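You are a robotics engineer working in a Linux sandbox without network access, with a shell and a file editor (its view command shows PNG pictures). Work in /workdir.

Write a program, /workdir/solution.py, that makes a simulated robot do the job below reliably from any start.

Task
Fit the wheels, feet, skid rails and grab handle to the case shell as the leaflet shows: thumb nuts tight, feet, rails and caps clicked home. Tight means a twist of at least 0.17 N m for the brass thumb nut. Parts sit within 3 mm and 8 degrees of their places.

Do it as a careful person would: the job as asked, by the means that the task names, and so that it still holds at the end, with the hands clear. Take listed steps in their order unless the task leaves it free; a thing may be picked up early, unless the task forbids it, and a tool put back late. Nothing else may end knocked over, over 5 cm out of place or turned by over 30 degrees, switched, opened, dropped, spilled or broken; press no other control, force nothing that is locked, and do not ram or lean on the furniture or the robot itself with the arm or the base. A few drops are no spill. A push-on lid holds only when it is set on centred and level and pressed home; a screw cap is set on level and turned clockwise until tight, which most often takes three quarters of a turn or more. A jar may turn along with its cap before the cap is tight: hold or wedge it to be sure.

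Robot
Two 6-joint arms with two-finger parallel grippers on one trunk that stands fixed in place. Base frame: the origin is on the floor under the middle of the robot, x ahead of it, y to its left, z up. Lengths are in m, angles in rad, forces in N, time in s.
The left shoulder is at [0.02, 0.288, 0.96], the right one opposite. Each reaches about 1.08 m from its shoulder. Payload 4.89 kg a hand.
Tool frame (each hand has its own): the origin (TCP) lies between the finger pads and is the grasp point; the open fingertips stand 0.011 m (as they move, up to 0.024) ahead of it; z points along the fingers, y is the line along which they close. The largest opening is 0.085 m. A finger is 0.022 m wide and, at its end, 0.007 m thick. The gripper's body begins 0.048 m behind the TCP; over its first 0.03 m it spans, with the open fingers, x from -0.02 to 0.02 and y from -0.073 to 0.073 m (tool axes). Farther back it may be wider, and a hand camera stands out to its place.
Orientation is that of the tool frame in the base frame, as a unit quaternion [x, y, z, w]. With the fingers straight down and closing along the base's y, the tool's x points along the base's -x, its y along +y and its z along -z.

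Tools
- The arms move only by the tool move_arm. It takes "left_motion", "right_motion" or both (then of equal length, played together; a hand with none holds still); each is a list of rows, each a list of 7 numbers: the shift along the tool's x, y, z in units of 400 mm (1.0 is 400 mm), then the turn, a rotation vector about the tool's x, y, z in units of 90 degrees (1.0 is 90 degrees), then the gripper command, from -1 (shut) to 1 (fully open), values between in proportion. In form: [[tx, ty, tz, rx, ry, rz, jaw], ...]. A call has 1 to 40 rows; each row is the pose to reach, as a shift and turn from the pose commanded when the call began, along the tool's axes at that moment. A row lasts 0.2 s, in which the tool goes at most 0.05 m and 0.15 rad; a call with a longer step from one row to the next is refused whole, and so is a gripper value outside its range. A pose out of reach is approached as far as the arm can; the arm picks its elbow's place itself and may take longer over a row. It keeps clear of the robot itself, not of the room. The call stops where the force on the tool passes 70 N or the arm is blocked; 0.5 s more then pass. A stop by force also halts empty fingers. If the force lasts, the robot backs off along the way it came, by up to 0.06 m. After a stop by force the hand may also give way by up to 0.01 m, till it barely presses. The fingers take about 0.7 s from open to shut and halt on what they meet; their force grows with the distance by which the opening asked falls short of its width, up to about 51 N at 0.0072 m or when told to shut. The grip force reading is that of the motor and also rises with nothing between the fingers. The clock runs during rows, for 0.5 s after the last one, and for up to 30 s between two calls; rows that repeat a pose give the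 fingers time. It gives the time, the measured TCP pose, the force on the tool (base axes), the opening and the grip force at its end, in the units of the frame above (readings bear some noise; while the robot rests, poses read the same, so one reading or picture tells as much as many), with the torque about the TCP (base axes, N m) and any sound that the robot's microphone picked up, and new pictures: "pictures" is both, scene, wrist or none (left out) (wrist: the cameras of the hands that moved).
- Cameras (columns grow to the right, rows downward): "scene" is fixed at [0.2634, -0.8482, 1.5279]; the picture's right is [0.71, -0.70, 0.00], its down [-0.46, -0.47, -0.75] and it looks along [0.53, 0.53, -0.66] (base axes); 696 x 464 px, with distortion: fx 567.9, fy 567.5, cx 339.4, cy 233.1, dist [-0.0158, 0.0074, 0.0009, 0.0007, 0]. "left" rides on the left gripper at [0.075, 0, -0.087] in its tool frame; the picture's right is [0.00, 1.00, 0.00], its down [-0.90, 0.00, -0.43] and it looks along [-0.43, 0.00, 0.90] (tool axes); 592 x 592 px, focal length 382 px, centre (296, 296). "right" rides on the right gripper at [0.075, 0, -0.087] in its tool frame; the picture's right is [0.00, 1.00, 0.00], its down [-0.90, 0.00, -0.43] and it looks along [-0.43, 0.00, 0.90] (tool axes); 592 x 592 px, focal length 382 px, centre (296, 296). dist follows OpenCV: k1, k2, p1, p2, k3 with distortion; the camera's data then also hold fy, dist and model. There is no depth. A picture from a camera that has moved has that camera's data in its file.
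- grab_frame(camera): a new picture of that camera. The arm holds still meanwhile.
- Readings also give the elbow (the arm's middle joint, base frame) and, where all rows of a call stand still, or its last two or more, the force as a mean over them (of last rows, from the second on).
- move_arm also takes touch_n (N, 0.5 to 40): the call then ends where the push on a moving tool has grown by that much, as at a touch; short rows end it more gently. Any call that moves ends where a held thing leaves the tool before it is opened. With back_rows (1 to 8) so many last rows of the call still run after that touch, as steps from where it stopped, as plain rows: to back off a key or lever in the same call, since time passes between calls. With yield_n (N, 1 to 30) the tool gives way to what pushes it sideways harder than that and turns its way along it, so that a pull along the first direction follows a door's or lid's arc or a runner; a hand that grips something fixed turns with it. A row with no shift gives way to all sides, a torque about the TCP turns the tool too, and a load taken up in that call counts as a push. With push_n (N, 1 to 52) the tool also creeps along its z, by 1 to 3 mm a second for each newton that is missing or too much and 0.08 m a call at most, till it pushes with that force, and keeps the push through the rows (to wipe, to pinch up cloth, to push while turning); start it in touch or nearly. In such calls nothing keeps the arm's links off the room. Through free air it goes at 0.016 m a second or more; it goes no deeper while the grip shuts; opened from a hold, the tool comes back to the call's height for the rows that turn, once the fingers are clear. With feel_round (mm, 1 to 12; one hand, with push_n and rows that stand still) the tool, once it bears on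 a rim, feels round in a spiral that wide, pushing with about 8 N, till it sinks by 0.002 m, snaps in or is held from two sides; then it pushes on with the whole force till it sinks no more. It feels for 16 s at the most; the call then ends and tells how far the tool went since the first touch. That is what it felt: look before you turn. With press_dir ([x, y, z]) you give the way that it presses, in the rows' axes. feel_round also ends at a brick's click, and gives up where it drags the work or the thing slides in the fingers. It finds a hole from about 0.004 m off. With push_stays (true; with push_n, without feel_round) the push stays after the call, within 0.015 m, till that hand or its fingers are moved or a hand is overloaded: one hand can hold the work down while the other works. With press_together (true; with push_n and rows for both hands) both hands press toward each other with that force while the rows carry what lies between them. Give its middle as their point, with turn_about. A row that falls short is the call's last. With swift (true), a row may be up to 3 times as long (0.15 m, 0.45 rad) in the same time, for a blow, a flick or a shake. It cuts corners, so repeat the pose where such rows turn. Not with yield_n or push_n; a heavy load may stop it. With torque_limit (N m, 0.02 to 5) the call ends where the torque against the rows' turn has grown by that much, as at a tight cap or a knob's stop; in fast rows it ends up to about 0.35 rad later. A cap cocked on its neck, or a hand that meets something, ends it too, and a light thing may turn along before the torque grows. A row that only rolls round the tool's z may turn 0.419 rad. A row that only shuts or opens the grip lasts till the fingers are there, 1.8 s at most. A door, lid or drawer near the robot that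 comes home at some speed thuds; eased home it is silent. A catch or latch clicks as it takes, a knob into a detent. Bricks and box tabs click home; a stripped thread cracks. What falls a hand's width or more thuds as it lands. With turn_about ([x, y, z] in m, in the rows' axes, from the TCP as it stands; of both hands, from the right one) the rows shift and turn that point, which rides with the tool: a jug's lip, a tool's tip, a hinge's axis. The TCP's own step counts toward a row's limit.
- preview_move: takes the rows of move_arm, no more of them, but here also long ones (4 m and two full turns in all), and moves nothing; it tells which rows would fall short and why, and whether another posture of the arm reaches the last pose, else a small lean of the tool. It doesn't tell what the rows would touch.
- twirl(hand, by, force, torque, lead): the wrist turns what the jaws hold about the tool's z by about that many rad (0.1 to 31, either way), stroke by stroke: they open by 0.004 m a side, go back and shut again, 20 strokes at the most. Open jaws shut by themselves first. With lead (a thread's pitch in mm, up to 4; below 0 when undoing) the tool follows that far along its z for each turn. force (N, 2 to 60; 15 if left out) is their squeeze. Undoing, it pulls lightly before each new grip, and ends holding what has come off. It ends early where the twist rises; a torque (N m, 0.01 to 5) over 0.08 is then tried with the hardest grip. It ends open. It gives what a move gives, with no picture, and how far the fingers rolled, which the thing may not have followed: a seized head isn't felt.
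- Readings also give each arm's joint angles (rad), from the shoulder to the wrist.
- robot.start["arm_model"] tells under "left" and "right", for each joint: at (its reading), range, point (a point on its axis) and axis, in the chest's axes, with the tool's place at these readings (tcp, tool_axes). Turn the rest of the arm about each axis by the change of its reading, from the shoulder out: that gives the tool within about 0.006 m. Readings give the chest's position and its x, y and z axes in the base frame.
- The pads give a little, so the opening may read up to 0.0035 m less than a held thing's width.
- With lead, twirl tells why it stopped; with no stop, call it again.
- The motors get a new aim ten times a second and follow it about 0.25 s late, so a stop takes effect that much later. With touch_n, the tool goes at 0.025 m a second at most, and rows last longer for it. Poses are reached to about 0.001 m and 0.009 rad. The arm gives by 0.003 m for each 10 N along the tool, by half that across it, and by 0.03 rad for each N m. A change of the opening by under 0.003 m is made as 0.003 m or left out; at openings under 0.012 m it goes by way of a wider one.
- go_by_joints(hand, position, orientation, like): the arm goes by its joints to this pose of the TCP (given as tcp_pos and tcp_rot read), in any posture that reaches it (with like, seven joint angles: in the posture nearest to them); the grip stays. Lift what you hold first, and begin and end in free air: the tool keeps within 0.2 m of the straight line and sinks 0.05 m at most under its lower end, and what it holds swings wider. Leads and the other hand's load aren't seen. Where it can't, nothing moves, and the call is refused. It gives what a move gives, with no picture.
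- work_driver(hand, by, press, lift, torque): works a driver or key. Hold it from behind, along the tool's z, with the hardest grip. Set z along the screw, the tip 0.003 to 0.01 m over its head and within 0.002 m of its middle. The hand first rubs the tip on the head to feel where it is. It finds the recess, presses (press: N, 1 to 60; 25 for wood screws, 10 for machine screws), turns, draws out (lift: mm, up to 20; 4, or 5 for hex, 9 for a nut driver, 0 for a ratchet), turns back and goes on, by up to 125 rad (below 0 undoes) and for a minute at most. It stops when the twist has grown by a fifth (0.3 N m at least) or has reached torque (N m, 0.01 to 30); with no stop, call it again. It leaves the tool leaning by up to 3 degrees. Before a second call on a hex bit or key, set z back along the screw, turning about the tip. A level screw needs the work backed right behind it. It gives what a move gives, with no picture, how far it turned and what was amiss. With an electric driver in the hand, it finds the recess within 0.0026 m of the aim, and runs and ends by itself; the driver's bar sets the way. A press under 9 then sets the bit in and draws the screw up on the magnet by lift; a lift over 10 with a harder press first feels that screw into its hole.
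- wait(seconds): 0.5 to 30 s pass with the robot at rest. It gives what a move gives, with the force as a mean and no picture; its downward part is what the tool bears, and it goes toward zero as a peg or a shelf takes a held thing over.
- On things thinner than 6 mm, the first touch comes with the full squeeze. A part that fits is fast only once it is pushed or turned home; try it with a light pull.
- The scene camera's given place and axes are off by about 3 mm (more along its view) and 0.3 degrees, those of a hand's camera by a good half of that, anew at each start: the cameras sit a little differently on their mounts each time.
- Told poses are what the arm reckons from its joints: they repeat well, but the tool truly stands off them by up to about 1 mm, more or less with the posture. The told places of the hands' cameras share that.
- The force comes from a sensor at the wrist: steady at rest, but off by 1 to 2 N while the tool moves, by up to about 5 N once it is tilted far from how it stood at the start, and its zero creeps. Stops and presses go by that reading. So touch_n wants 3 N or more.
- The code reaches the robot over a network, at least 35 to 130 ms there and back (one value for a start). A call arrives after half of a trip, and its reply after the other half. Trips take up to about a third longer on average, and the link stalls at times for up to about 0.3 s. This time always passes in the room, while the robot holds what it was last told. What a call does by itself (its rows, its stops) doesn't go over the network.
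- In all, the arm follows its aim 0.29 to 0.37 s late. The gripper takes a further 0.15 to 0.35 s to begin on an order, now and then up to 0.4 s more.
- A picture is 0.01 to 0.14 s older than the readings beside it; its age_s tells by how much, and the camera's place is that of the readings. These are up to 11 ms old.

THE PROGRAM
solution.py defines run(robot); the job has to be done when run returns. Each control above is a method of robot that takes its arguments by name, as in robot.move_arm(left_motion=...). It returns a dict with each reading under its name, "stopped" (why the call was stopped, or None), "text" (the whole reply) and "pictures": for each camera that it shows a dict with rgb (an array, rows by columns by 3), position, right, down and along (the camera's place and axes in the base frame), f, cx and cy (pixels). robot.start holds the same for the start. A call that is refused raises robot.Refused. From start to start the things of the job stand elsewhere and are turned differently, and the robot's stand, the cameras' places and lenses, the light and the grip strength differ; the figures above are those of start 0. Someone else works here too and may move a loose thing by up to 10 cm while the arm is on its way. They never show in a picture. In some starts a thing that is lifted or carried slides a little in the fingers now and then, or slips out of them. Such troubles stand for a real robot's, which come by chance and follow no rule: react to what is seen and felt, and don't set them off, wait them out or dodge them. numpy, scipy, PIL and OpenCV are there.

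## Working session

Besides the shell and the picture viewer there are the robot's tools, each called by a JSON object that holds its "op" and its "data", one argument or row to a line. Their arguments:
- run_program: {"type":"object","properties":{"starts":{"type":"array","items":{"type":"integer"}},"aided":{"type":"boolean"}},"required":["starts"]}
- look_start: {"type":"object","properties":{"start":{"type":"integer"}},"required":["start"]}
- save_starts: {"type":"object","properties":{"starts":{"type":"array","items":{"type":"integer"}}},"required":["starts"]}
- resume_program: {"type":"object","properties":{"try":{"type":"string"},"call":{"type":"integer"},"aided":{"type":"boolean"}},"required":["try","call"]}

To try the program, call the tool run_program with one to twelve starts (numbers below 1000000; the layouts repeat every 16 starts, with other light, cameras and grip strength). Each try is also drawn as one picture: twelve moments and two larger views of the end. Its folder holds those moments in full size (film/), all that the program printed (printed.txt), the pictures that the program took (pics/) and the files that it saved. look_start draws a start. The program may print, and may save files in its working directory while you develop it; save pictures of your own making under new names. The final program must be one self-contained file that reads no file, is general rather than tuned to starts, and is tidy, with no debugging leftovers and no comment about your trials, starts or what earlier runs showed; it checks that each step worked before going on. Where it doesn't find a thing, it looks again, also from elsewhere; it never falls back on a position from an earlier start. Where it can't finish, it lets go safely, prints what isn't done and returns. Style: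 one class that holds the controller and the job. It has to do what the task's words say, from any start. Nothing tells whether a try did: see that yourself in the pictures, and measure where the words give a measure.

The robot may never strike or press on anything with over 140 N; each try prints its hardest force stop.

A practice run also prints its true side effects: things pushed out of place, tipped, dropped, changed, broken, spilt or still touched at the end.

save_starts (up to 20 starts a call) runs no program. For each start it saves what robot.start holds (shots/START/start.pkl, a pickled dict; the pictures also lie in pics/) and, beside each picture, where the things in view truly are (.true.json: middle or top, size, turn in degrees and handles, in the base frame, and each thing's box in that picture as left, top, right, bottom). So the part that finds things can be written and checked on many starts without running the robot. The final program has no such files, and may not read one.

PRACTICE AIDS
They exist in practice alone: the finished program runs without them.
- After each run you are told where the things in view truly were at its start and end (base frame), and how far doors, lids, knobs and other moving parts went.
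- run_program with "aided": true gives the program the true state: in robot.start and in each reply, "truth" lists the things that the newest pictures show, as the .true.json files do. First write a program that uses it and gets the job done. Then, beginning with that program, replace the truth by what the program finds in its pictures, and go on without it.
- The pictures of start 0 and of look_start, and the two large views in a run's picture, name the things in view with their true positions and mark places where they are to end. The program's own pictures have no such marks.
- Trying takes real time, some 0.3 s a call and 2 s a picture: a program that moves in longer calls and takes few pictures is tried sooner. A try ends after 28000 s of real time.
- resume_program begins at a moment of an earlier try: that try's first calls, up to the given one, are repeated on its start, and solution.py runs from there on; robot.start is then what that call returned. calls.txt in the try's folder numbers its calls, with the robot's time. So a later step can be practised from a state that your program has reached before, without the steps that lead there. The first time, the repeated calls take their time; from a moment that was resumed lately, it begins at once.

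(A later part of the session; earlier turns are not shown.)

```bash
cd /workdir; cat src/g_job.py
```

```text
    # ------------------------------------------------------------ taking and setting down

    def plan(self, part, start, targets, seating=False, grips=None):
        """The cheapest hand and hold for moving a part from a pose to one of some others; its cost is infinite if
        there is none. It keeps farther off the part's neighbours each time that the fingers have met something."""
        sort, best, spins = part.sort, Record(cost=np.inf), np.array(part.sort.spins)
        at_target = self.room(self.heights([part, *self.fitted] if part is self.shell else [part]))
        own = self.heights() if part is self.shell else np.zeros(MAP_SHAPE, np.float32)
        stamp(own, sort.body, start)
        at_start = [np.maximum(grown(heights, self.shyness), own) for heights in at_target]
        drop = EZ * (sort.drop * MM if seating else 0 if part is self.shell else LEAST_DROP)
        targets = np.vstack([shifted(target, drop) @ spins for target in targets])
        for pinch in sort.grips[:1 if seating else None] if grips is None else grips:
            ends = [Record(poses=start[None] if pinch.rough else start @ spins, maps=at_start, limits={'skew': 0.5},
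                           points=hand_points(pinch.width + 2 * TAKE_GAP, pinch.width)),
                    Record(poses=targets, points=releasing_points(pinch.width),
                           maps=at_target, limits={'dip': 0.4} if seating else {})]
            for hand in HANDS:
                cost, picks = best_hold(hand, pinch, ends, best.cost)
                if picks:
                    best = Record(cost=cost, part=part, hand=hand, pinch=pinch, start=picks[0][0],
                                  take=picks[0][1], target=shifted(picks[1][0], -drop))
        return best

    def plan_seating(self, part, start):
        return self.plan(part, start, [self.shell.pose @ seat for seat in self.free_seats(part.sort)], True)

    def free_seats(self, sort):
        return [seat for seat in sort.seats if not any(
            part.sort is sort and np.linalg.norm((part.seat - seat)[:3, 3]) < 10 * MM for part in self.fitted)]

    def places(self, part, resting, hands, keep_out=0):
        """Spot by spot, the best first, the poses in which a part could rest free on the table in one way."""
        free = self.table & (self.heights([part]) < TABLE + MM) & (keep_out == 0)
        space = cv2.distanceTransform(free, cv2.DIST_L2, 5) * CELL
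        spots = np.argwhere(space[::8, ::8] > 30 * MM) * 8 * CELL + MAP_CORNER
        costs = (10 * sum(np.maximum(stretch(hand, spots) - 0.78, 0) for hand in hands)
                 + 15 * np.maximum(80 * MM + part.sort.body.radius / 2 - space[cells(spots)], 0)
                 + np.linalg.norm(spots - part.pose[:2, 3], axis=1)
                 + sum(0.15 * (np.linalg.norm(spots - spot, axis=1) < 50 * MM) for spot in self.used_spots))
        for _ in range(min(8, len(spots))):
            spot = spots[costs.argmin()]
            costs[np.linalg.norm(spots - spot, axis=1) < 60 * MM] += 100
            poses = [pose for pose in yawed(part.sort, resting, spot)
                     if space[cells(apply(pose, part.sort.body.vertices))].min() > 14 * MM]
            if poses:
                yield poses

    def take(self, plan):
        """Looks at a part from close by and again just before the fingers reach it, grips it and measures how it sits
        in the fingers."""
        part, hand, width, body = plan.part, plan.hand, plan.pinch.width, plan.part.sort.body
        part.pose, views = plan.start, []
        self.set_opening(hand, width + 2 * TAKE_GAP)
        for sight in (-EZ, *SIGHTS[1:]):
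            views.append(self.look_at(hand, middle_of(part), plan.take, 0.17 + 0.8 * body.radius, sight))
            pose, match = self.measure(views, part, (3 * ON_TABLE, 8), (10 * ON_TABLE, 25))
            self.dev_fit('seen', part, pose, match)  # DEV
            if match > 0.55:
                break
        else:
            self.forget(part)
            raise self.Setback(f'the {part.sort.name} is not where it was')
        self.check_neighbours(views[0], part)
        grasp = pose @ inverse(part.pose) @ plan.take
        part.pose = pose
        view = self.look(hand, self.way_to(hand, shifted(grasp, EZ * 30 * MM)))
        pose, match = self.measure([view], part, (ON_TABLE, 6))
        self.dev_fit('near', part, pose, match)  # DEV
        if part is not self.shell and match < 0.4:
            raise self.Setback(f'the {part.sort.name} has moved')
        self.follow(hand, line(self.tool[hand], grasp, 4 * MM), touch_n=6)
        self.dev('down to grasp', self.reply['stopped'], (self.tool[hand] - grasp)[2, 3] * 1000)  # DEV
        if self.reply['stopped'] and (self.tool[hand] - grasp)[2, 3] > 1.5 * MM:
            self.shyness += 1
            raise self.Setback(f'the fingers met something beside the {part.sort.name}')
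        self.set_opening(hand, 0)
        view = self.look(hand)
        pose, match = self.measure([view], part, ((0.7, 2, 0.4, 0.5, 0.5, 2), 8), ((4, 4, 1, 1, 1, 4), 25),
                                   axes=level_axes(grasp))
        self.dev_fit('gripped', part, pose, match)  # DEV
        least = 3 * MM if plan.pinch.rough else width - 4 * MM
        if not least < self.opening[hand] < width + 4 * MM:
            raise self.Setback(f'the fingers missed the {part.sort.name}')
        if part is self.shell or match < 0.5:
            pose = part.pose
        part.pose, part.hand, part.width, part.least_opening = pose, hand, width, least
        part.hold, self.held, self.shyness = inverse(view.tool) @ pose, part, 0
        self.forget(part)

    def forget(self, part):
        self.loose = [other for other in self.loose if other is not part]

    def check_neighbours(self, view, part):
        """Calls for a new survey, once for each, where other loose parts are no longer in their places."""
        for other in self.loose:
            unchecked = other is not part and not hasattr(other, 'doubted')
            if unchecked and shows_bare_table(view, other.sort.body, other.pose):
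                other.doubted = True
                raise self.Setback(f'a {other.sort.name} has moved')

    def holds(self):
        return self.held is not None and self.opening[self.held.hand] > self.held.least_opening

    def check_hold(self, view):
        """Measures anew how the held part sits in the fingers."""
        part = self.held
        part.pose = view.tool @ part.hold
        pose, _ = self.measure([view], part, ((0.4, 0.4, 0.3, 0.4, 0.6, 0.4), 4), ((1, 0.5, 4, 0.5, 2, 0.5), 12),
                               ((3, 0.5, 6, 0.5, 5, 0.5), 30), axes=level_axes(view.tool),
                               centre=apply(view.tool, EZ * 15 * MM))
        self.dev_fit('in hand', part, pose, _)  # DEV
        part.hold = inverse(view.tool) @ pose

    def track_shell(self, view, focus):
        """Measures the shell anew, most exactly at a point given in its frame. Tells whether the view shows enough
        of it."""
        shell = self.shell
        if len(visible_edges(view, SHELL.body, shell.pose, self.screens(shell))) < 70:
            return False
        pose, match = self.measure([view], shell, (2 * ON_TABLE, 6), (10 * ON_TABLE, 30))
        self.dev_fit('shell', shell, pose, match)  # DEV
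        if match > 0.68:
            pose = fit_pose([view], SHELL.body, pose, (1, 1, 1, 0.1, 0.1, 0.3), self.screens(shell), spread=2.5)[0]
            level = spin(heading(pose))
            shell.pose = shifted(level, (*(apply(pose, focus) - apply(level, focus))[:2], TABLE))
        return match > 0.68

    def check_shell(self, view, focus=(0, 0, 0)):
        """Measures the shell in a view or, if that shows too little of it, in a look from above."""
        if not self.track_shell(view, focus):
            middle = apply(self.shell.pose, np.array(focus) * 0.7)
            if not self.track_shell(self.look_at(view.hand, middle, view.tool, 0.33), focus):
                raise self.Setback('the shell is not where it was')
            self.move(view.hand, self.way_to(view.hand, view.tool))

    def over(self, seat, height, offset=(0, 0)):
        """The tool pose that holds the part some mm over its seat."""
        return shifted(self.shell.pose @ seat, np.array([*offset, height]) * MM) @ inverse(self.held.hold)

    def feel_down(self, goal, force=6):
        hand = self.held.hand
        return self.follow(hand, line(self.tool[hand], goal, 3 * MM), touch_n=force)

    def insert(self, seat):
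        """Lets the held part down onto its seat, trying round about where it stays on top of a peg or where a nut's
        thread doesn't catch."""
        hand, sort = self.held.hand, self.held.sort
        mouth = seat[:3, 3] + EZ * sort.entry * MM
        view = self.look(hand, self.way_to(hand, within_reach(hand, self.over(seat, sort.entry + 40))))
        self.check_hold(view)
        self.check_shell(view, mouth)
        for offset in SEARCH:
            self.feel_down(self.over(seat, sort.entry + 9, offset))
            view = self.look(hand)
            unloaded = self.reply[hand + '_wrist_force'][2]
            self.check_hold(view)
            if sort is NUT and self.held.hold[2, 2] > -math.cos(3 * DEGREE):
                raise self.Setback('the thumb nut has tilted in the fingers')
            self.track_shell(view, mouth)
            for height in (4.5, 2):
                self.feel_down(self.over(seat, sort.entry + height, offset))
            self.dev('off', self.misfit(seat) * 1000)  # DEV
            self.feel_down(self.over(seat, sort.drop or -2, offset))
            self.dev('down', sort.name, self.reply['stopped'], self.misfit(seat) * 1000)  # DEV
            if self.misfit(seat)[2] < sort.slack * MM and (sort is not NUT or self.start_thread(unloaded)):
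                return
        raise self.Setback(f'the {sort.name} does not go on')

    def misfit(self, seat):
        """Where the held part is, seen from its seat."""
        return (self.tool[self.held.hand] @ self.held.hold)[:3, 3] - (self.shell.pose @ seat)[:3, 3]

    def let_go(self, part):
        """Opens the fingers a little and lifts them clear."""
        self.held = None
        self.open_to(part.hand, part.width + 2 * RELEASE_GAP)
        self.rise(part.hand, 60 * MM)

    def set_down(self, pose):
        """Sets the held part down on the table, or lets it go just above it if the fingers would touch first."""
        part = self.held
        above = within_reach(part.hand, shifted(pose, EZ * 30 * MM) @ inverse(part.hold))
        self.check_hold(self.look(part.hand, self.way_to(part.hand, above)))
        tool = pose @ inverse(part.hold)
        lift = max(TABLE + MM - apply(tool, np.vstack(hand_points(part.width)))[:, 2].min(), -1.5 * MM)
        self.feel_down(shifted(tool, EZ * (lift + 6 * MM)))
        self.feel_down(shifted(tool, EZ * lift), 3)
        self.dev('set down', part.sort.name, pose[:3, 3], pose[2, :3], lift * 1000, ((self.tool[part.hand] @ part.hold)[2, 3] - pose[2, 3]) * 1000)  # DEV
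        self.let_go(part)
        self.used_spots.append(pose[:2, 3])
        found = self.identify(part.sort, apply(pose, part.sort.body.middle), [pose])
        if not found:
            raise self.Setback(f'the {part.sort.name} is not where it was set down')
        self.loose.append(found)

    def put_away(self):
        """Sets the held part down wherever there is room."""
        part, lift = self.held, EZ * (LEAST_DROP + 3 * MM)
        pinch = Record(holds=inverse(part.hold)[None], costs=np.zeros(1))
        end = Record(points=releasing_points(part.width), maps=self.room(self.heights()), limits={'skew': 0.15})
        for resting in part.sort.stages + part.sort.rests[1:]:
            for poses in self.places(part, resting, [part.hand]):
                end.poses = shifted(np.vstack([pose @ np.array(part.sort.spins) for pose in poses]), lift)
                picks = best_hold(part.hand, pinch, [end])[1]
                if picks:
                    return self.set_down(shifted(picks[0][0], -lift))
        raise self.Setback(f'no room for the {part.sort.name}')

    def shift(self, plans):
        """Carries out the first of some plans that can be carried out. Tells whether there was one."""
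        plan = next((plan for plan in plans if np.isfinite(plan.cost)), None)
        if plan:
            self.dev('shift', plan.part.sort.name, plan.hand, plan.cost, 'from', plan.start[2, :3], 'to', plan.target[2, :3], 'tilt', math.degrees(math.acos(min(-plan.take[2, 2], 1))))  # DEV
            self.take(plan)
            self.set_down(plan.target)
        return plan is not None

    def leads_on(self, part, pose):
        """Whether a part that was set down in this pose could be seated next, or righted by a further stage."""
        sort = part.sort
        if same_way_up(sort, sort.comes, pose):
            return np.isfinite(self.plan_seating(part, pose).cost)
        if not same_way_up(sort, nearest_rest(sort, pose), pose):
            return True
        return any(np.isfinite(self.plan(part, pose, yawed(sort, stage, pose[:2, 3])).cost)
                   for stage in stages_to(sort, pose)[:-1])

    def staging_plans(self, part):
        """Plans that set a part down where a hand can take it on toward its seat, as far righted as can be."""
        seat = self.shell.pose @ self.free_seats(part.sort)[0]
        for stage in stages_to(part.sort, part.pose):
            upright = same_way_up(part.sort, stage, part.sort.comes)
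            hands = {nearest_hand(pose[:3, 3]) for pose in (part.pose, seat if upright else part.pose)}
            for poses in self.places(part, stage, hands):
                if np.isfinite(self.plan(part, part.pose, poses).cost):
                    poses = [pose for pose in poses if self.leads_on(part, pose)]
                    if poses:
                        yield self.plan(part, part.pose, poses)

    def moving_plans(self, part, keep_out=0):
        """Plans that move a part to a roomy place: with the same side up, or else gripped anyhow as it lies."""
        sort, hands = part.sort, [nearest_hand(part.pose[:3, 3])]
        for poses in self.places(part, nearest_rest(sort, part.pose), hands, keep_out):
            yield self.plan(part, part.pose, poses)
        pinches = rough_grips(sort.body, part.pose)
        for poses in list(self.places(part, rest(sort.body, part.pose[2, :3]), hands, keep_out))[:3]:
            yield self.plan(part, part.pose, poses, grips=pinches)

    def on_shell(self, part):
        return footprint(SHELL.body, self.shell.pose)[cells(middle_of(part))] > 0

    def beside_shell(self, part):
        return not self.on_shell(part) and shell_gaps(self.shell.pose, outline(part.sort.body, part.pose)) < ELBOW_ROOM

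    def astray(self, part):
        """Whether a part leans on something or lies on the shell."""
        return self.on_shell(part) or not same_way_up(part.sort, nearest_rest(part.sort, part.pose), part.pose)
< truncated lines 260-341 >
...             if any(self.shift(self.moving_plans(part, keep_out=grown(swept, 20))) for part in berth.blockers):
                    return True
        return False

    def shell_in_reach(self):
        if self.berth is None:
            return False
        corners = SHELL.body.vertices
        return np.abs(apply(self.berth, corners) - apply(self.shell.pose, corners)).max() < 10 * MM

    # ------------------------------------------------------------ making parts fast

    def roll(self, hand, angle, step, before=(0,), after=(), **options):
        """Rolls the tool round its z, with some mm along it before and after. Gives the reason if it is stopped."""
        count = max(math.ceil(abs(angle) / step), 1)
        rows = ([(depth, 0) for depth in before] + [(before[-1], angle * (k + 1) / count) for k in range(count)]
                + [(depth, angle) for depth in after])
        rows = [[0, 0, depth * MM / 0.4, 0, 0, turning / (math.pi / 2), self.jaw[hand]] for depth, turning in rows]
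        return self.play(hand, rows, **options)

    def start_thread(self, unloaded):
        """Gives the held nut half a turn under a light push, and tells from the force of a light pull whether the
        thread has caught. If not, the nut is turned back."""
        hand, axis = self.held.hand, self.held.hold[:3, 3].tolist()
        before = self.tool[hand]
        self.roll(hand, math.pi, 0.14, (0, 1.5), 4 * (-2.5,), turn_about=axis, torque_limit=0.14)
        caught = self.reply[hand + '_wrist_force'][2] < unloaded - 2.3
        self.dev('thread', caught, self.reply[hand + '_wrist_force'][2] - unloaded, self.reply['stopped'], (self.tool[hand] @ self.held.hold - before @ self.held.hold)[:3, 3] * 1000)  # DEV
        if caught:
            self.roll(hand, 0, 0.14, (2.5,))
        else:
            self.roll(hand, -wrist_turn(hand, before, self.tool[hand]), 0.14, turn_about=axis)
        return caught

    def screw_on(self, nut, stud, free_turns):
        """Turns the nut between the fingers down its stud till it is tight, briskly for so many turns. The open fingers
        go back high enough to clear the wheel."""
        hand, turns, snug = nut.hand, 0, False
        start, sweep = nut_stroke(hand, stud, heading(self.shell.pose))
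        while turns < 10:
            self.set_opening(hand, nut.width + 2 * RELEASE_GAP)
            self.roll(hand, -wrist_turn(hand, start, self.tool[hand]), 0.4, (0, -7, -7), (-7,))
            self.move(hand, [start])
            if snug and self.tighten(nut):
                nut.fast = True
                return
            self.set_opening(hand, 0)
            step = 0.4 if turns + sweep / (2 * math.pi) < free_turns else 0.12
            snug = self.roll(hand, sweep - wrist_turn(hand, start, self.tool[hand]), step, (0, 0.5), torque_limit=0.14)
            turns += wrist_turn(hand, start, self.tool[hand]) / (2 * math.pi)
            self.dev('stroke', turns, free_turns, snug and snug[:60], self.reply[hand + '_wrist_force'], self.reply[hand + '_ft_torque'], self.opening[hand] * 1000)  # DEV
            if abs(self.opening[hand] - nut.width) > 3 * MM:
                raise self.Setback('the thumb nut is not in the fingers')
        raise self.Setback('the thumb nut does not get tight')

    def tighten(self, nut):
        """Grips a nut and turns on in small steps. Tells whether the torque came up to that of a tight one."""
        hand = nut.hand
        zero = self.reply[hand + '_ft_torque'][2]
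        self.open_to(hand, 0)
        for _ in range(12):
            self.roll(hand, 0.06, 0.06)
            self.dev('   twist', self.reply[hand + '_ft_torque'][2], zero)  # DEV
            if self.reply[hand + '_ft_torque'][2] - zero > TIGHT:
                return True
        return False

    def awaits_click(self, part):
        """Whether a part has to click home and hasn't been heard to."""
        points = [apply(part.seat, np.array(point) * MM) for point in part.sort.clicks]
        return bool(points) and not any(count_near(point, self.clicks) for point in points)

    def press_on(self, part, point):
        """Presses straight down on a point of a part with the shut fingertips, ever harder, till it clicks. Gives how
        far the point then stands above its place."""
        top = apply(self.shell.pose @ part.seat, np.array(point) * MM)
        ways = list(product(np.arange(-180, 180, 10) * DEGREE, PRESSES))
        tools = np.array([upright_tool(top, yaw, lean * DEGREE) @ frame((-aside * MM, 0, -fingertip(0)))
                          for yaw, (lean, aside, _) in ways])
        maps, prices = self.room(self.heights([part])), [price for _, (_, _, price) in ways]
        costs = np.array([effort(hand, tools) + crowding(hand, tools, hand_points(0), maps) + prices
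                          + 0.03 * np.abs(arm_posture(hand, tools)[0] - arm_posture(hand, self.tool[hand])[0]).sum(1)
                          + 0.3 * (hand != part.hand) for hand in HANDS])
        if not np.isfinite(costs).any():
            raise self.Setback(f'no room to press the {part.sort.name}')
        side, best = np.unravel_index(np.nanargmin(costs), costs.shape)
        hand, tool = HANDS[side], tools[best]
        self.dev('press way', part.sort.name, hand, ways[best], costs[side, best])  # DEV
        self.set_opening(hand, 0)
        self.move(hand, self.way_to(hand, shifted(tool, EZ * 20 * MM)))
        zero = np.array(self.reply[hand + '_wrist_force'])
        self.follow(hand, line(self.tool[hand], shifted(tool, -EZ * 3 * MM), 3 * MM), touch_n=5)
        for _ in range(20):
            force = self.reply[hand + '_wrist_force'] - zero
            self.dev('   press', force, (self.tool[hand] - tool)[:3, 3] * 1000, not self.awaits_click(part))  # DEV
            if force[2] > (FIRM_PUSH if self.awaits_click(part) else 10):
                break
            step = np.r_[0.1 * force[:2], -min(2.5, 1 + 0.2 * (FIRM_PUSH - force[2]))] * MM
            self.move(hand, [shifted(self.tool[hand], step)])
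        height = (self.tool[hand] - tool)[2, 3]
        self.rise(hand, 45 * MM)
        return height

    def press_home(self, part):
        """Presses on a part till it clicks. One that is down without a click is taken up again by the inspection."""
        for point in 2 * part.sort.clicks:
            height = self.press_on(part, point)
            self.dev('pressed', part.sort.name, not self.awaits_click(part), height * 1000)  # DEV
            if not self.awaits_click(part):
                return
        if abs(height) > 1.5 * MM:
            raise self.Setback(f'the {part.sort.name} does not click home')

    # ------------------------------------------------------------ the job

    def at_seat(self, sort, pose, seat):
        """Whether a part in this pose stands at a seat, made fast or not."""
        have, want = apply(inverse(self.shell.pose) @ pose, sort.body.vertices), apply(seat, sort.body.vertices)
        error = np.maximum(np.abs(have.min(0) - want.min(0)), np.abs(have.max(0) - want.max(0)))
        return error[:2].max() < 4 * MM and error[2] < max(sort.slack, 5) * MM

    def check_seated(self, part, view):
        """Looks whether a part stands at its seat, in doubt from more sides; if not, it no longer counts as fitted."""
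        self.check_shell(view, part.seat[:3, 3])
        views, middle = [view], apply(self.shell.pose @ part.seat, part.sort.body.middle)
        for sight in (None, *SIGHTS[1:]):
            if sight is not None:
                views.append(self.look_at(part.hand, middle, self.tool[part.hand], 0.17 + part.sort.body.radius, sight))
            pose, match = self.measure(views, part, ((1, 1, 1, 1, 1, 1), 5), ((1, 1, 6, 2, 2, 1), 20))
            self.dev_fit('fitted', part, pose, match)  # DEV
            if match > 0.5 and self.at_seat(part.sort, pose, part.seat):
                return
        self.fitted = [other for other in self.fitted if other is not part]
        raise self.Setback(f'the {part.sort.name} is not at its seat')

    def count_in(self, part, seat):
        """From here on the part is one with the shell."""
        part.seat, part.fast, self.held = seat, False, None
        self.forget(part)
        self.fitted.append(part)

    def finish(self, part, view):
        """Checks a part that was let go on its seat, and makes it fast if it isn't yet."""
        hand = part.hand
        self.check_seated(part, view)
        if part.sort.clicks:
            self.press_home(part)
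        elif part.sort is NUT and not part.fast:
            stud = (self.shell.pose @ part.seat)[:2, 3]
            self.set_opening(hand, part.width + 2 * RELEASE_GAP)
            self.move(hand, self.way_to(hand, nut_stroke(hand, stud, heading(self.shell.pose))[0]))
            self.screw_on(part, stud, 0)
            self.let_go(part)
        part.fast = True
        self.dev_save(part.sort.name)  # DEV

    def fit(self, plan):
        """Takes a part to its seat and makes it fast."""
        part, seat = plan.part, inverse(self.shell.pose) @ plan.target
        self.dev('plan', part.sort.name, plan.hand, plan.cost, 'lean', math.degrees(math.acos(min(-plan.take[2, 2], 1))))  # DEV
        self.take(plan)
        if part.sort is NUT:
            start = nut_stroke(part.hand, plan.target[:2, 3], heading(self.shell.pose))[0]
            seat = seat @ spin(heading(start @ part.hold) - heading(plan.target))
        self.insert(seat)
        height = self.misfit(seat)[2]
        self.count_in(part, seat)
        if part.sort is NUT:
            self.screw_on(part, (self.tool[part.hand] @ part.hold)[:2, 3], height / THREAD_PITCH - 1)
        self.let_go(part)
        self.finish(part, self.look(part.hand))

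    def bring_on(self, parts):
        """Fits one of some like parts, or else moves it, its neighbours or the shell so that it can be fitted. Tells
        whether any of that could be done."""
        if parts[0].sort is HOUSING or self.shell_in_reach():
            plan = min((self.plan_seating(part, part.pose) for part in parts), key=lambda plan: plan.cost)
            if np.isfinite(plan.cost):
                self.fit(plan)
                return True
        if self.fitted and not self.shell_in_reach() and not any(map(self.astray, parts)):
            return self.bring_shell()
        if any(self.shift(plans(part)) for plans, part in product((self.staging_plans, self.clearing_plans), parts)):
            return True
        return any(self.bring_shell([part]) for part in parts if self.fitted and self.beside_shell(part))

    def advance(self, sort):
        """Does the next thing that brings a part of this sort to its seat."""
        self.take_stock()
        parts = [part for part in self.loose if part.sort is sort]
        for part in parts:
            for seat in self.free_seats(sort):
                if self.at_seat(sort, part.pose, seat):
                    part.hand, part.width = nearest_hand(part.pose[:3, 3]), sort.grips[0].width
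                    self.count_in(part, seat)
        for part in self.fitted:
            if not part.fast:
                middle = apply(self.shell.pose @ part.seat, sort.body.middle)
                return self.finish(part, self.look_at(part.hand, middle, self.tool[part.hand], 0.22))
        if not parts:
            raise self.Setback(f'no {sort.name} is to be seen')
        astray = [part for part in parts if self.astray(part)]
        if not (astray and self.bring_on(astray) or len(astray) < len(parts) and self.bring_on(parts)):
            self.shyness = 0
            raise self.Setback(f'no way to bring the {sort.name} to its seat')

    def free_hands(self):
        """Puts down what is held, or opens the fingers where they hold nothing, and lifts the hands clear."""
        part = self.held
        if self.holds() and part is not self.shell:
            self.rise(part.hand, 40 * MM)
            self.put_away()
        self.held = None
        for hand in HANDS:
            if self.tool[hand][2, 3] < TABLE + 0.18:
                if self.jaw[hand] == -1:
                    self.open_to(hand, self.opening[hand] + 2 * RELEASE_GAP)
                self.rise(hand, TABLE + 0.18 - self.tool[hand][2, 3])

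    def undone(self, sort):
        return sort.count - sum(part.sort is sort and part.fast for part in self.fitted)

    def attempt(self, action, *arguments):
        """Carries out an action, and tells whether that went without a setback."""
        try:
            action(*arguments)
        except (self.Setback, self.robot.Refused, ValueError) as setback:
            print(f'Setback: {setback}')
            self.in_doubt = True
            return False
        return True

    def take_stock(self):
        """At first and after a setback, frees the hands and finds out where everything is."""
        if self.in_doubt:
            self.free_hands()
            self.survey()
            self.in_doubt = False
            self.dev_save('survey')  # DEV

    def fit_all(self, sort):
        """Fits the parts of one sort, and tells whether it could."""
        while undone := self.undone(sort):
            self.used_spots, self.vain_looks = [], {}
            for _ in range(PATIENCE):
                self.attempt(self.advance, sort)
                if self.undone(sort) < undone:
                    break
            else:
                return False
        return True

    def inspect(self):
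        """Looks the finished shell over, half by half: the parts that hold the others must still be at their seats,
        and those that click must have been heard to."""
        self.take_stock()
        for side in (-1, 1):
            middle = apply(self.shell.pose, np.array([80 * side, 0, 60]) * MM)
            hand = nearest_hand(middle)
            self.set_opening(hand, FULL_OPENING)
            view = self.look_at(hand, middle, self.tool[hand], 0.3)
            for part in self.fitted:
                if (part.sort.clicks or part.sort is NUT) and part.seat[0, 3] * side > 0:
                    self.check_seated(part, view)
        for part in self.fitted:
            if self.awaits_click(part):
                part.fast = False
                raise self.Setback(f'the {part.sort.name} has not clicked')

    def withdraw(self):
        self.free_hands()
        for hand in HANDS:
            self.move(hand, self.route(hand, PARKED[hand]))

    def work(self):
        """Does the leaflet's steps in their order, as far as it gets, and leaves the hands empty and clear."""
        for _ in range(3):
            if not all(self.fit_all(sort) for sort in STEPS) or self.attempt(self.inspect):
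                break
        for _ in range(3):
            if self.attempt(self.withdraw):
                break
        left = [f'{self.undone(sort)} x {sort.name}' for sort in STEPS if self.undone(sort)]
        print('Not fitted: ' + ', '.join(left) if left else 'All parts are fitted.')


def run(robot):
    CaseFitter(robot).work()
```

```bash
cd /workdir; sed -n 255,345p src/g_job.py; ls runs/050_start116/; ls runs/050_start116/pics | grep png | tail -60 | tr '\n' ' '; tail -40 runs/050_start116/calls.txt | cut -c1-200
```

```text
        return not self.on_shell(part) and shell_gaps(self.shell.pose, outline(part.sort.body, part.pose)) < ELBOW_ROOM

    def astray(self, part):
        """Whether a part leans on something or lies on the shell."""
        return self.on_shell(part) or not same_way_up(part.sort, nearest_rest(part.sort, part.pose), part.pose)

    def clearing_plans(self, part):
        """Plans that take a part off what it lies on, move its neighbours away, but not from under it, or just move
        it elsewhere."""
        if self.astray(part):
            yield from self.moving_plans(part)
        own = footprint(part.sort.body, part.pose)
        distances, top = cv2.distanceTransform(1 - own, cv2.DIST_L2, 5) * CELL, part.pose[2, 3]
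        gaps = [distances[footprint(other.sort.body, other.pose) > 0].min() for other in self.loose]
        for gap, other in sorted(zip(gaps, self.loose), key=lambda pair: pair[0]):
            if other is not part and gap < 70 * MM and not (gap == 0 and self.astray(part) and other.pose[2, 3] < top):
                yield from self.moving_plans(other, distances < 90 * MM)
        if not self.astray(part):
            yield from self.moving_plans(part)

    # ------------------------------------------------------------ bringing the shell within reach

    def berths(self, cramped):
        """The places for the shell from which the arms can do the rest of the job and which leave room beside some
        cramped parts, the best first, each with the parts that lie in the way there."""
        start = self.shell.pose
        steps = np.vstack([np.zeros(3), lattice((-22, -26, -18), (4, 22, 18), 2) * (0.01, 0.01, 5 * DEGREE)])
        goals = level_poses(start[:2, 3] + steps[:, :2], heading(start) + steps[:, 2])
        costs = 3 * np.linalg.norm(steps[:, :2], axis=1) + 0.6 * np.abs(steps[:, 2]) + 0.8 * steps.any(1)
        corners = goals[:, None, :3, 3] + rectangle(-163, 163, -95, 95, 0) * MM @ goals[:, :3, :3].transpose(0, 2, 1)
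        costs[(self.table[cells(corners)] == 0).any(1) & steps.any(1)] = np.inf
        for part in cramped:
            costs[shell_gaps(goals, outline(part.sort.body, part.pose)) < ELBOW_ROOM + 10 * MM] = np.inf
        for sort in (NUT, *STEPS[:3], *STEPS[5:]):
            parts = [part.pose[:3, 3] for part in self.loose if part.sort is sort]
            for seat in self.free_seats(sort):
                live = np.isfinite(costs)
                costs[live] += np.min([seat_effort(hand, goals[live], sort, seat)
                                       + 3 * (sum(stretch(hand, part) > 1 for part in parts) / max(len(parts), 1))
                                       for hand in HANDS], axis=0)
        live = np.isfinite(costs)
        steps, goals, costs = steps[live], goals[live], costs[live]
        shares = np.linspace(1 / 8, 1, 8)[:, None]
        ways = level_poses(start[:2, 3] + shares[..., None] * steps[:, :2], heading(start) + shares * steps[:, 2])
        leaflet_foot = (self.leaflet > 0) & (self.leaflet < 0.03)
        obstacles = [np.argwhere(leaflet_foot[::4, ::4]) * 4 * CELL + MAP_CORNER]
        obstacles += [outline(thing.sort.body, thing.pose) for thing in self.racks + self.loose]
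        fixed, hits = 1 + len(self.racks), np.zeros((len(obstacles), len(goals)), bool)
        for index, points in enumerate(obstacles):
            if len(points):
                margins = (8 * MM + (0 if cramped and index < fixed else 14 * MM) * shares) * steps.any(1)
                hits[index] = (shell_gaps(ways, points) < np.minimum(margins, shell_gaps(start, points) - MM)).any(0)
        costs += np.where(hits[:fixed].any(0), np.inf, 2 * hits[fixed:].sum(0))
        return [Record(pose=goals[k], cost=costs[k], moves=steps[k].any(),
                       blockers=[part for part, hit in zip(self.loose, hits[fixed:, k]) if hit])
                for k in np.argsort(costs)[:40] if np.isfinite(costs[k])]

    def slide_shell(self, plan):
        """Slides the shell by a fitted housing."""
        shell = self.shell
        self.take(plan)
        way = [pose @ inverse(shell.hold) for pose in line(shell.pose, plan.target, 6 * MM, 0.025)]
        self.follow(plan.hand, way, touch_n=15)
        self.dev('slid', self.reply['stopped'])  # DEV
        shell.pose = self.tool[plan.hand] @ shell.hold
        shell.pose = level_poses(shell.pose[:2, 3], heading(shell.pose))
        self.let_go(shell)
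        self.check_shell(self.look_at(plan.hand, middle_of(shell), self.tool[plan.hand], 0.33))

    def bring_shell(self, cramped=()):
        """Takes one step toward having the shell within reach and clear of some cramped parts: clears a part out of
        its way or slides it. Tells whether there was such a step."""
        grips = [pinch for pinch in SHELL.grips
                 if any(np.linalg.norm(pinch.point - part.seat[:3, 3]) < 30 * MM for part in self.fitted)]
        for berth in self.berths(cramped):
            self.dev('berth', berth.pose[:2, 3], math.degrees(heading(berth.pose)), berth.cost, [part.sort.name for part in berth.blockers])  # DEV
            if not berth.moves:
                self.berth = self.shell.pose
                return True
            plan = self.plan(self.shell, self.shell.pose, [berth.pose], grips=grips)
            if np.isfinite(plan.cost):
                if not berth.blockers:
                    self.slide_shell(plan)
                    self.berth = berth.pose if cramped else None
                    return True
                swept = sum(footprint(SHELL.body, pose) for pose in line(self.shell.pose, berth.pose))
                if any(self.shift(self.moving_plans(part, keep_out=grown(swept, 20))) for part in berth.blockers):
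                    return True
        return False

    def shell_in_reach(self):
calls.txt
film
film.png
pics
printed.txt
solution.py
664_right.png 665_right.png 667_right.png 668_right.png 669_right.png 670_right.png 672_left.png 673_left.png 674_left.png 675_left.png 678_right.png 679_right.png 681_right.png 682_right.png 683_right.png 684_right.png 685_right.png 686_right.png 688_left.png 689_left.png 690_left.png 691_left.png 695_right.png 696_right.png 698_right.png 699_right.png 700_right.png 701_right.png 702_right.png 703_right.png 705_left.png 706_left.png 707_left.png 708_left.png 711_right.png 712_right.png 714_right.png 715_right.png 716_right.png 717_right.png 718_right.png 719_right.png 721_left.png 722_left.png 723_left.png 724_left.png 728_right.png 729_right.png 731_right.png 732_right.png 733_right.png 734_right.png 735_right.png 736_right.png 738_left.png 739_left.png 740_left.png 741_left.png 744_right.png 745_right.png 645 2420.4 s move_arm
646 2427.7 s move_arm
647 2433.9 s move_arm
648 2436.8 s move_arm
649 2439.4 s move_arm
650 2442.3 s move_arm
651 2447.1 s move_arm
652 2451.9 s move_arm
653 2455.2 s move_arm
654 2459.8 s move_arm
655 2463.4 s move_arm
656 2468.0 s move_arm
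657 2471.4 s move_arm
658 2476.4 s move_arm
659 2481.4 s move_arm
660 2485.1 s move_arm
661 2489.8 s move_arm
662 2498.2 s move_arm
663 2503.5 s move_arm
664 2506.6 s move_arm
665 2509.7 s move_arm
666 2512.6 s move_arm
667 2516.6 s move_arm
668 2521.4 s move_arm
669 2524.8 s move_arm
670 2529.4 s move_arm
671 2533.0 s move_arm
672 2537.6 s move_arm
673 2541.0 s move_arm
674 2545.8 s move_arm
675 2550.8 s move_arm
676 2554.5 s move_arm
677 2559.1 s move_arm
678 2567.5 s move_arm
679 2573.1 s move_arm
680 2576.2 s move_arm
681 2579.1 s move_arm
682 2582.0 s move_arm
683 2583.7 s move_arm
684 2589.9 s move_arm
```

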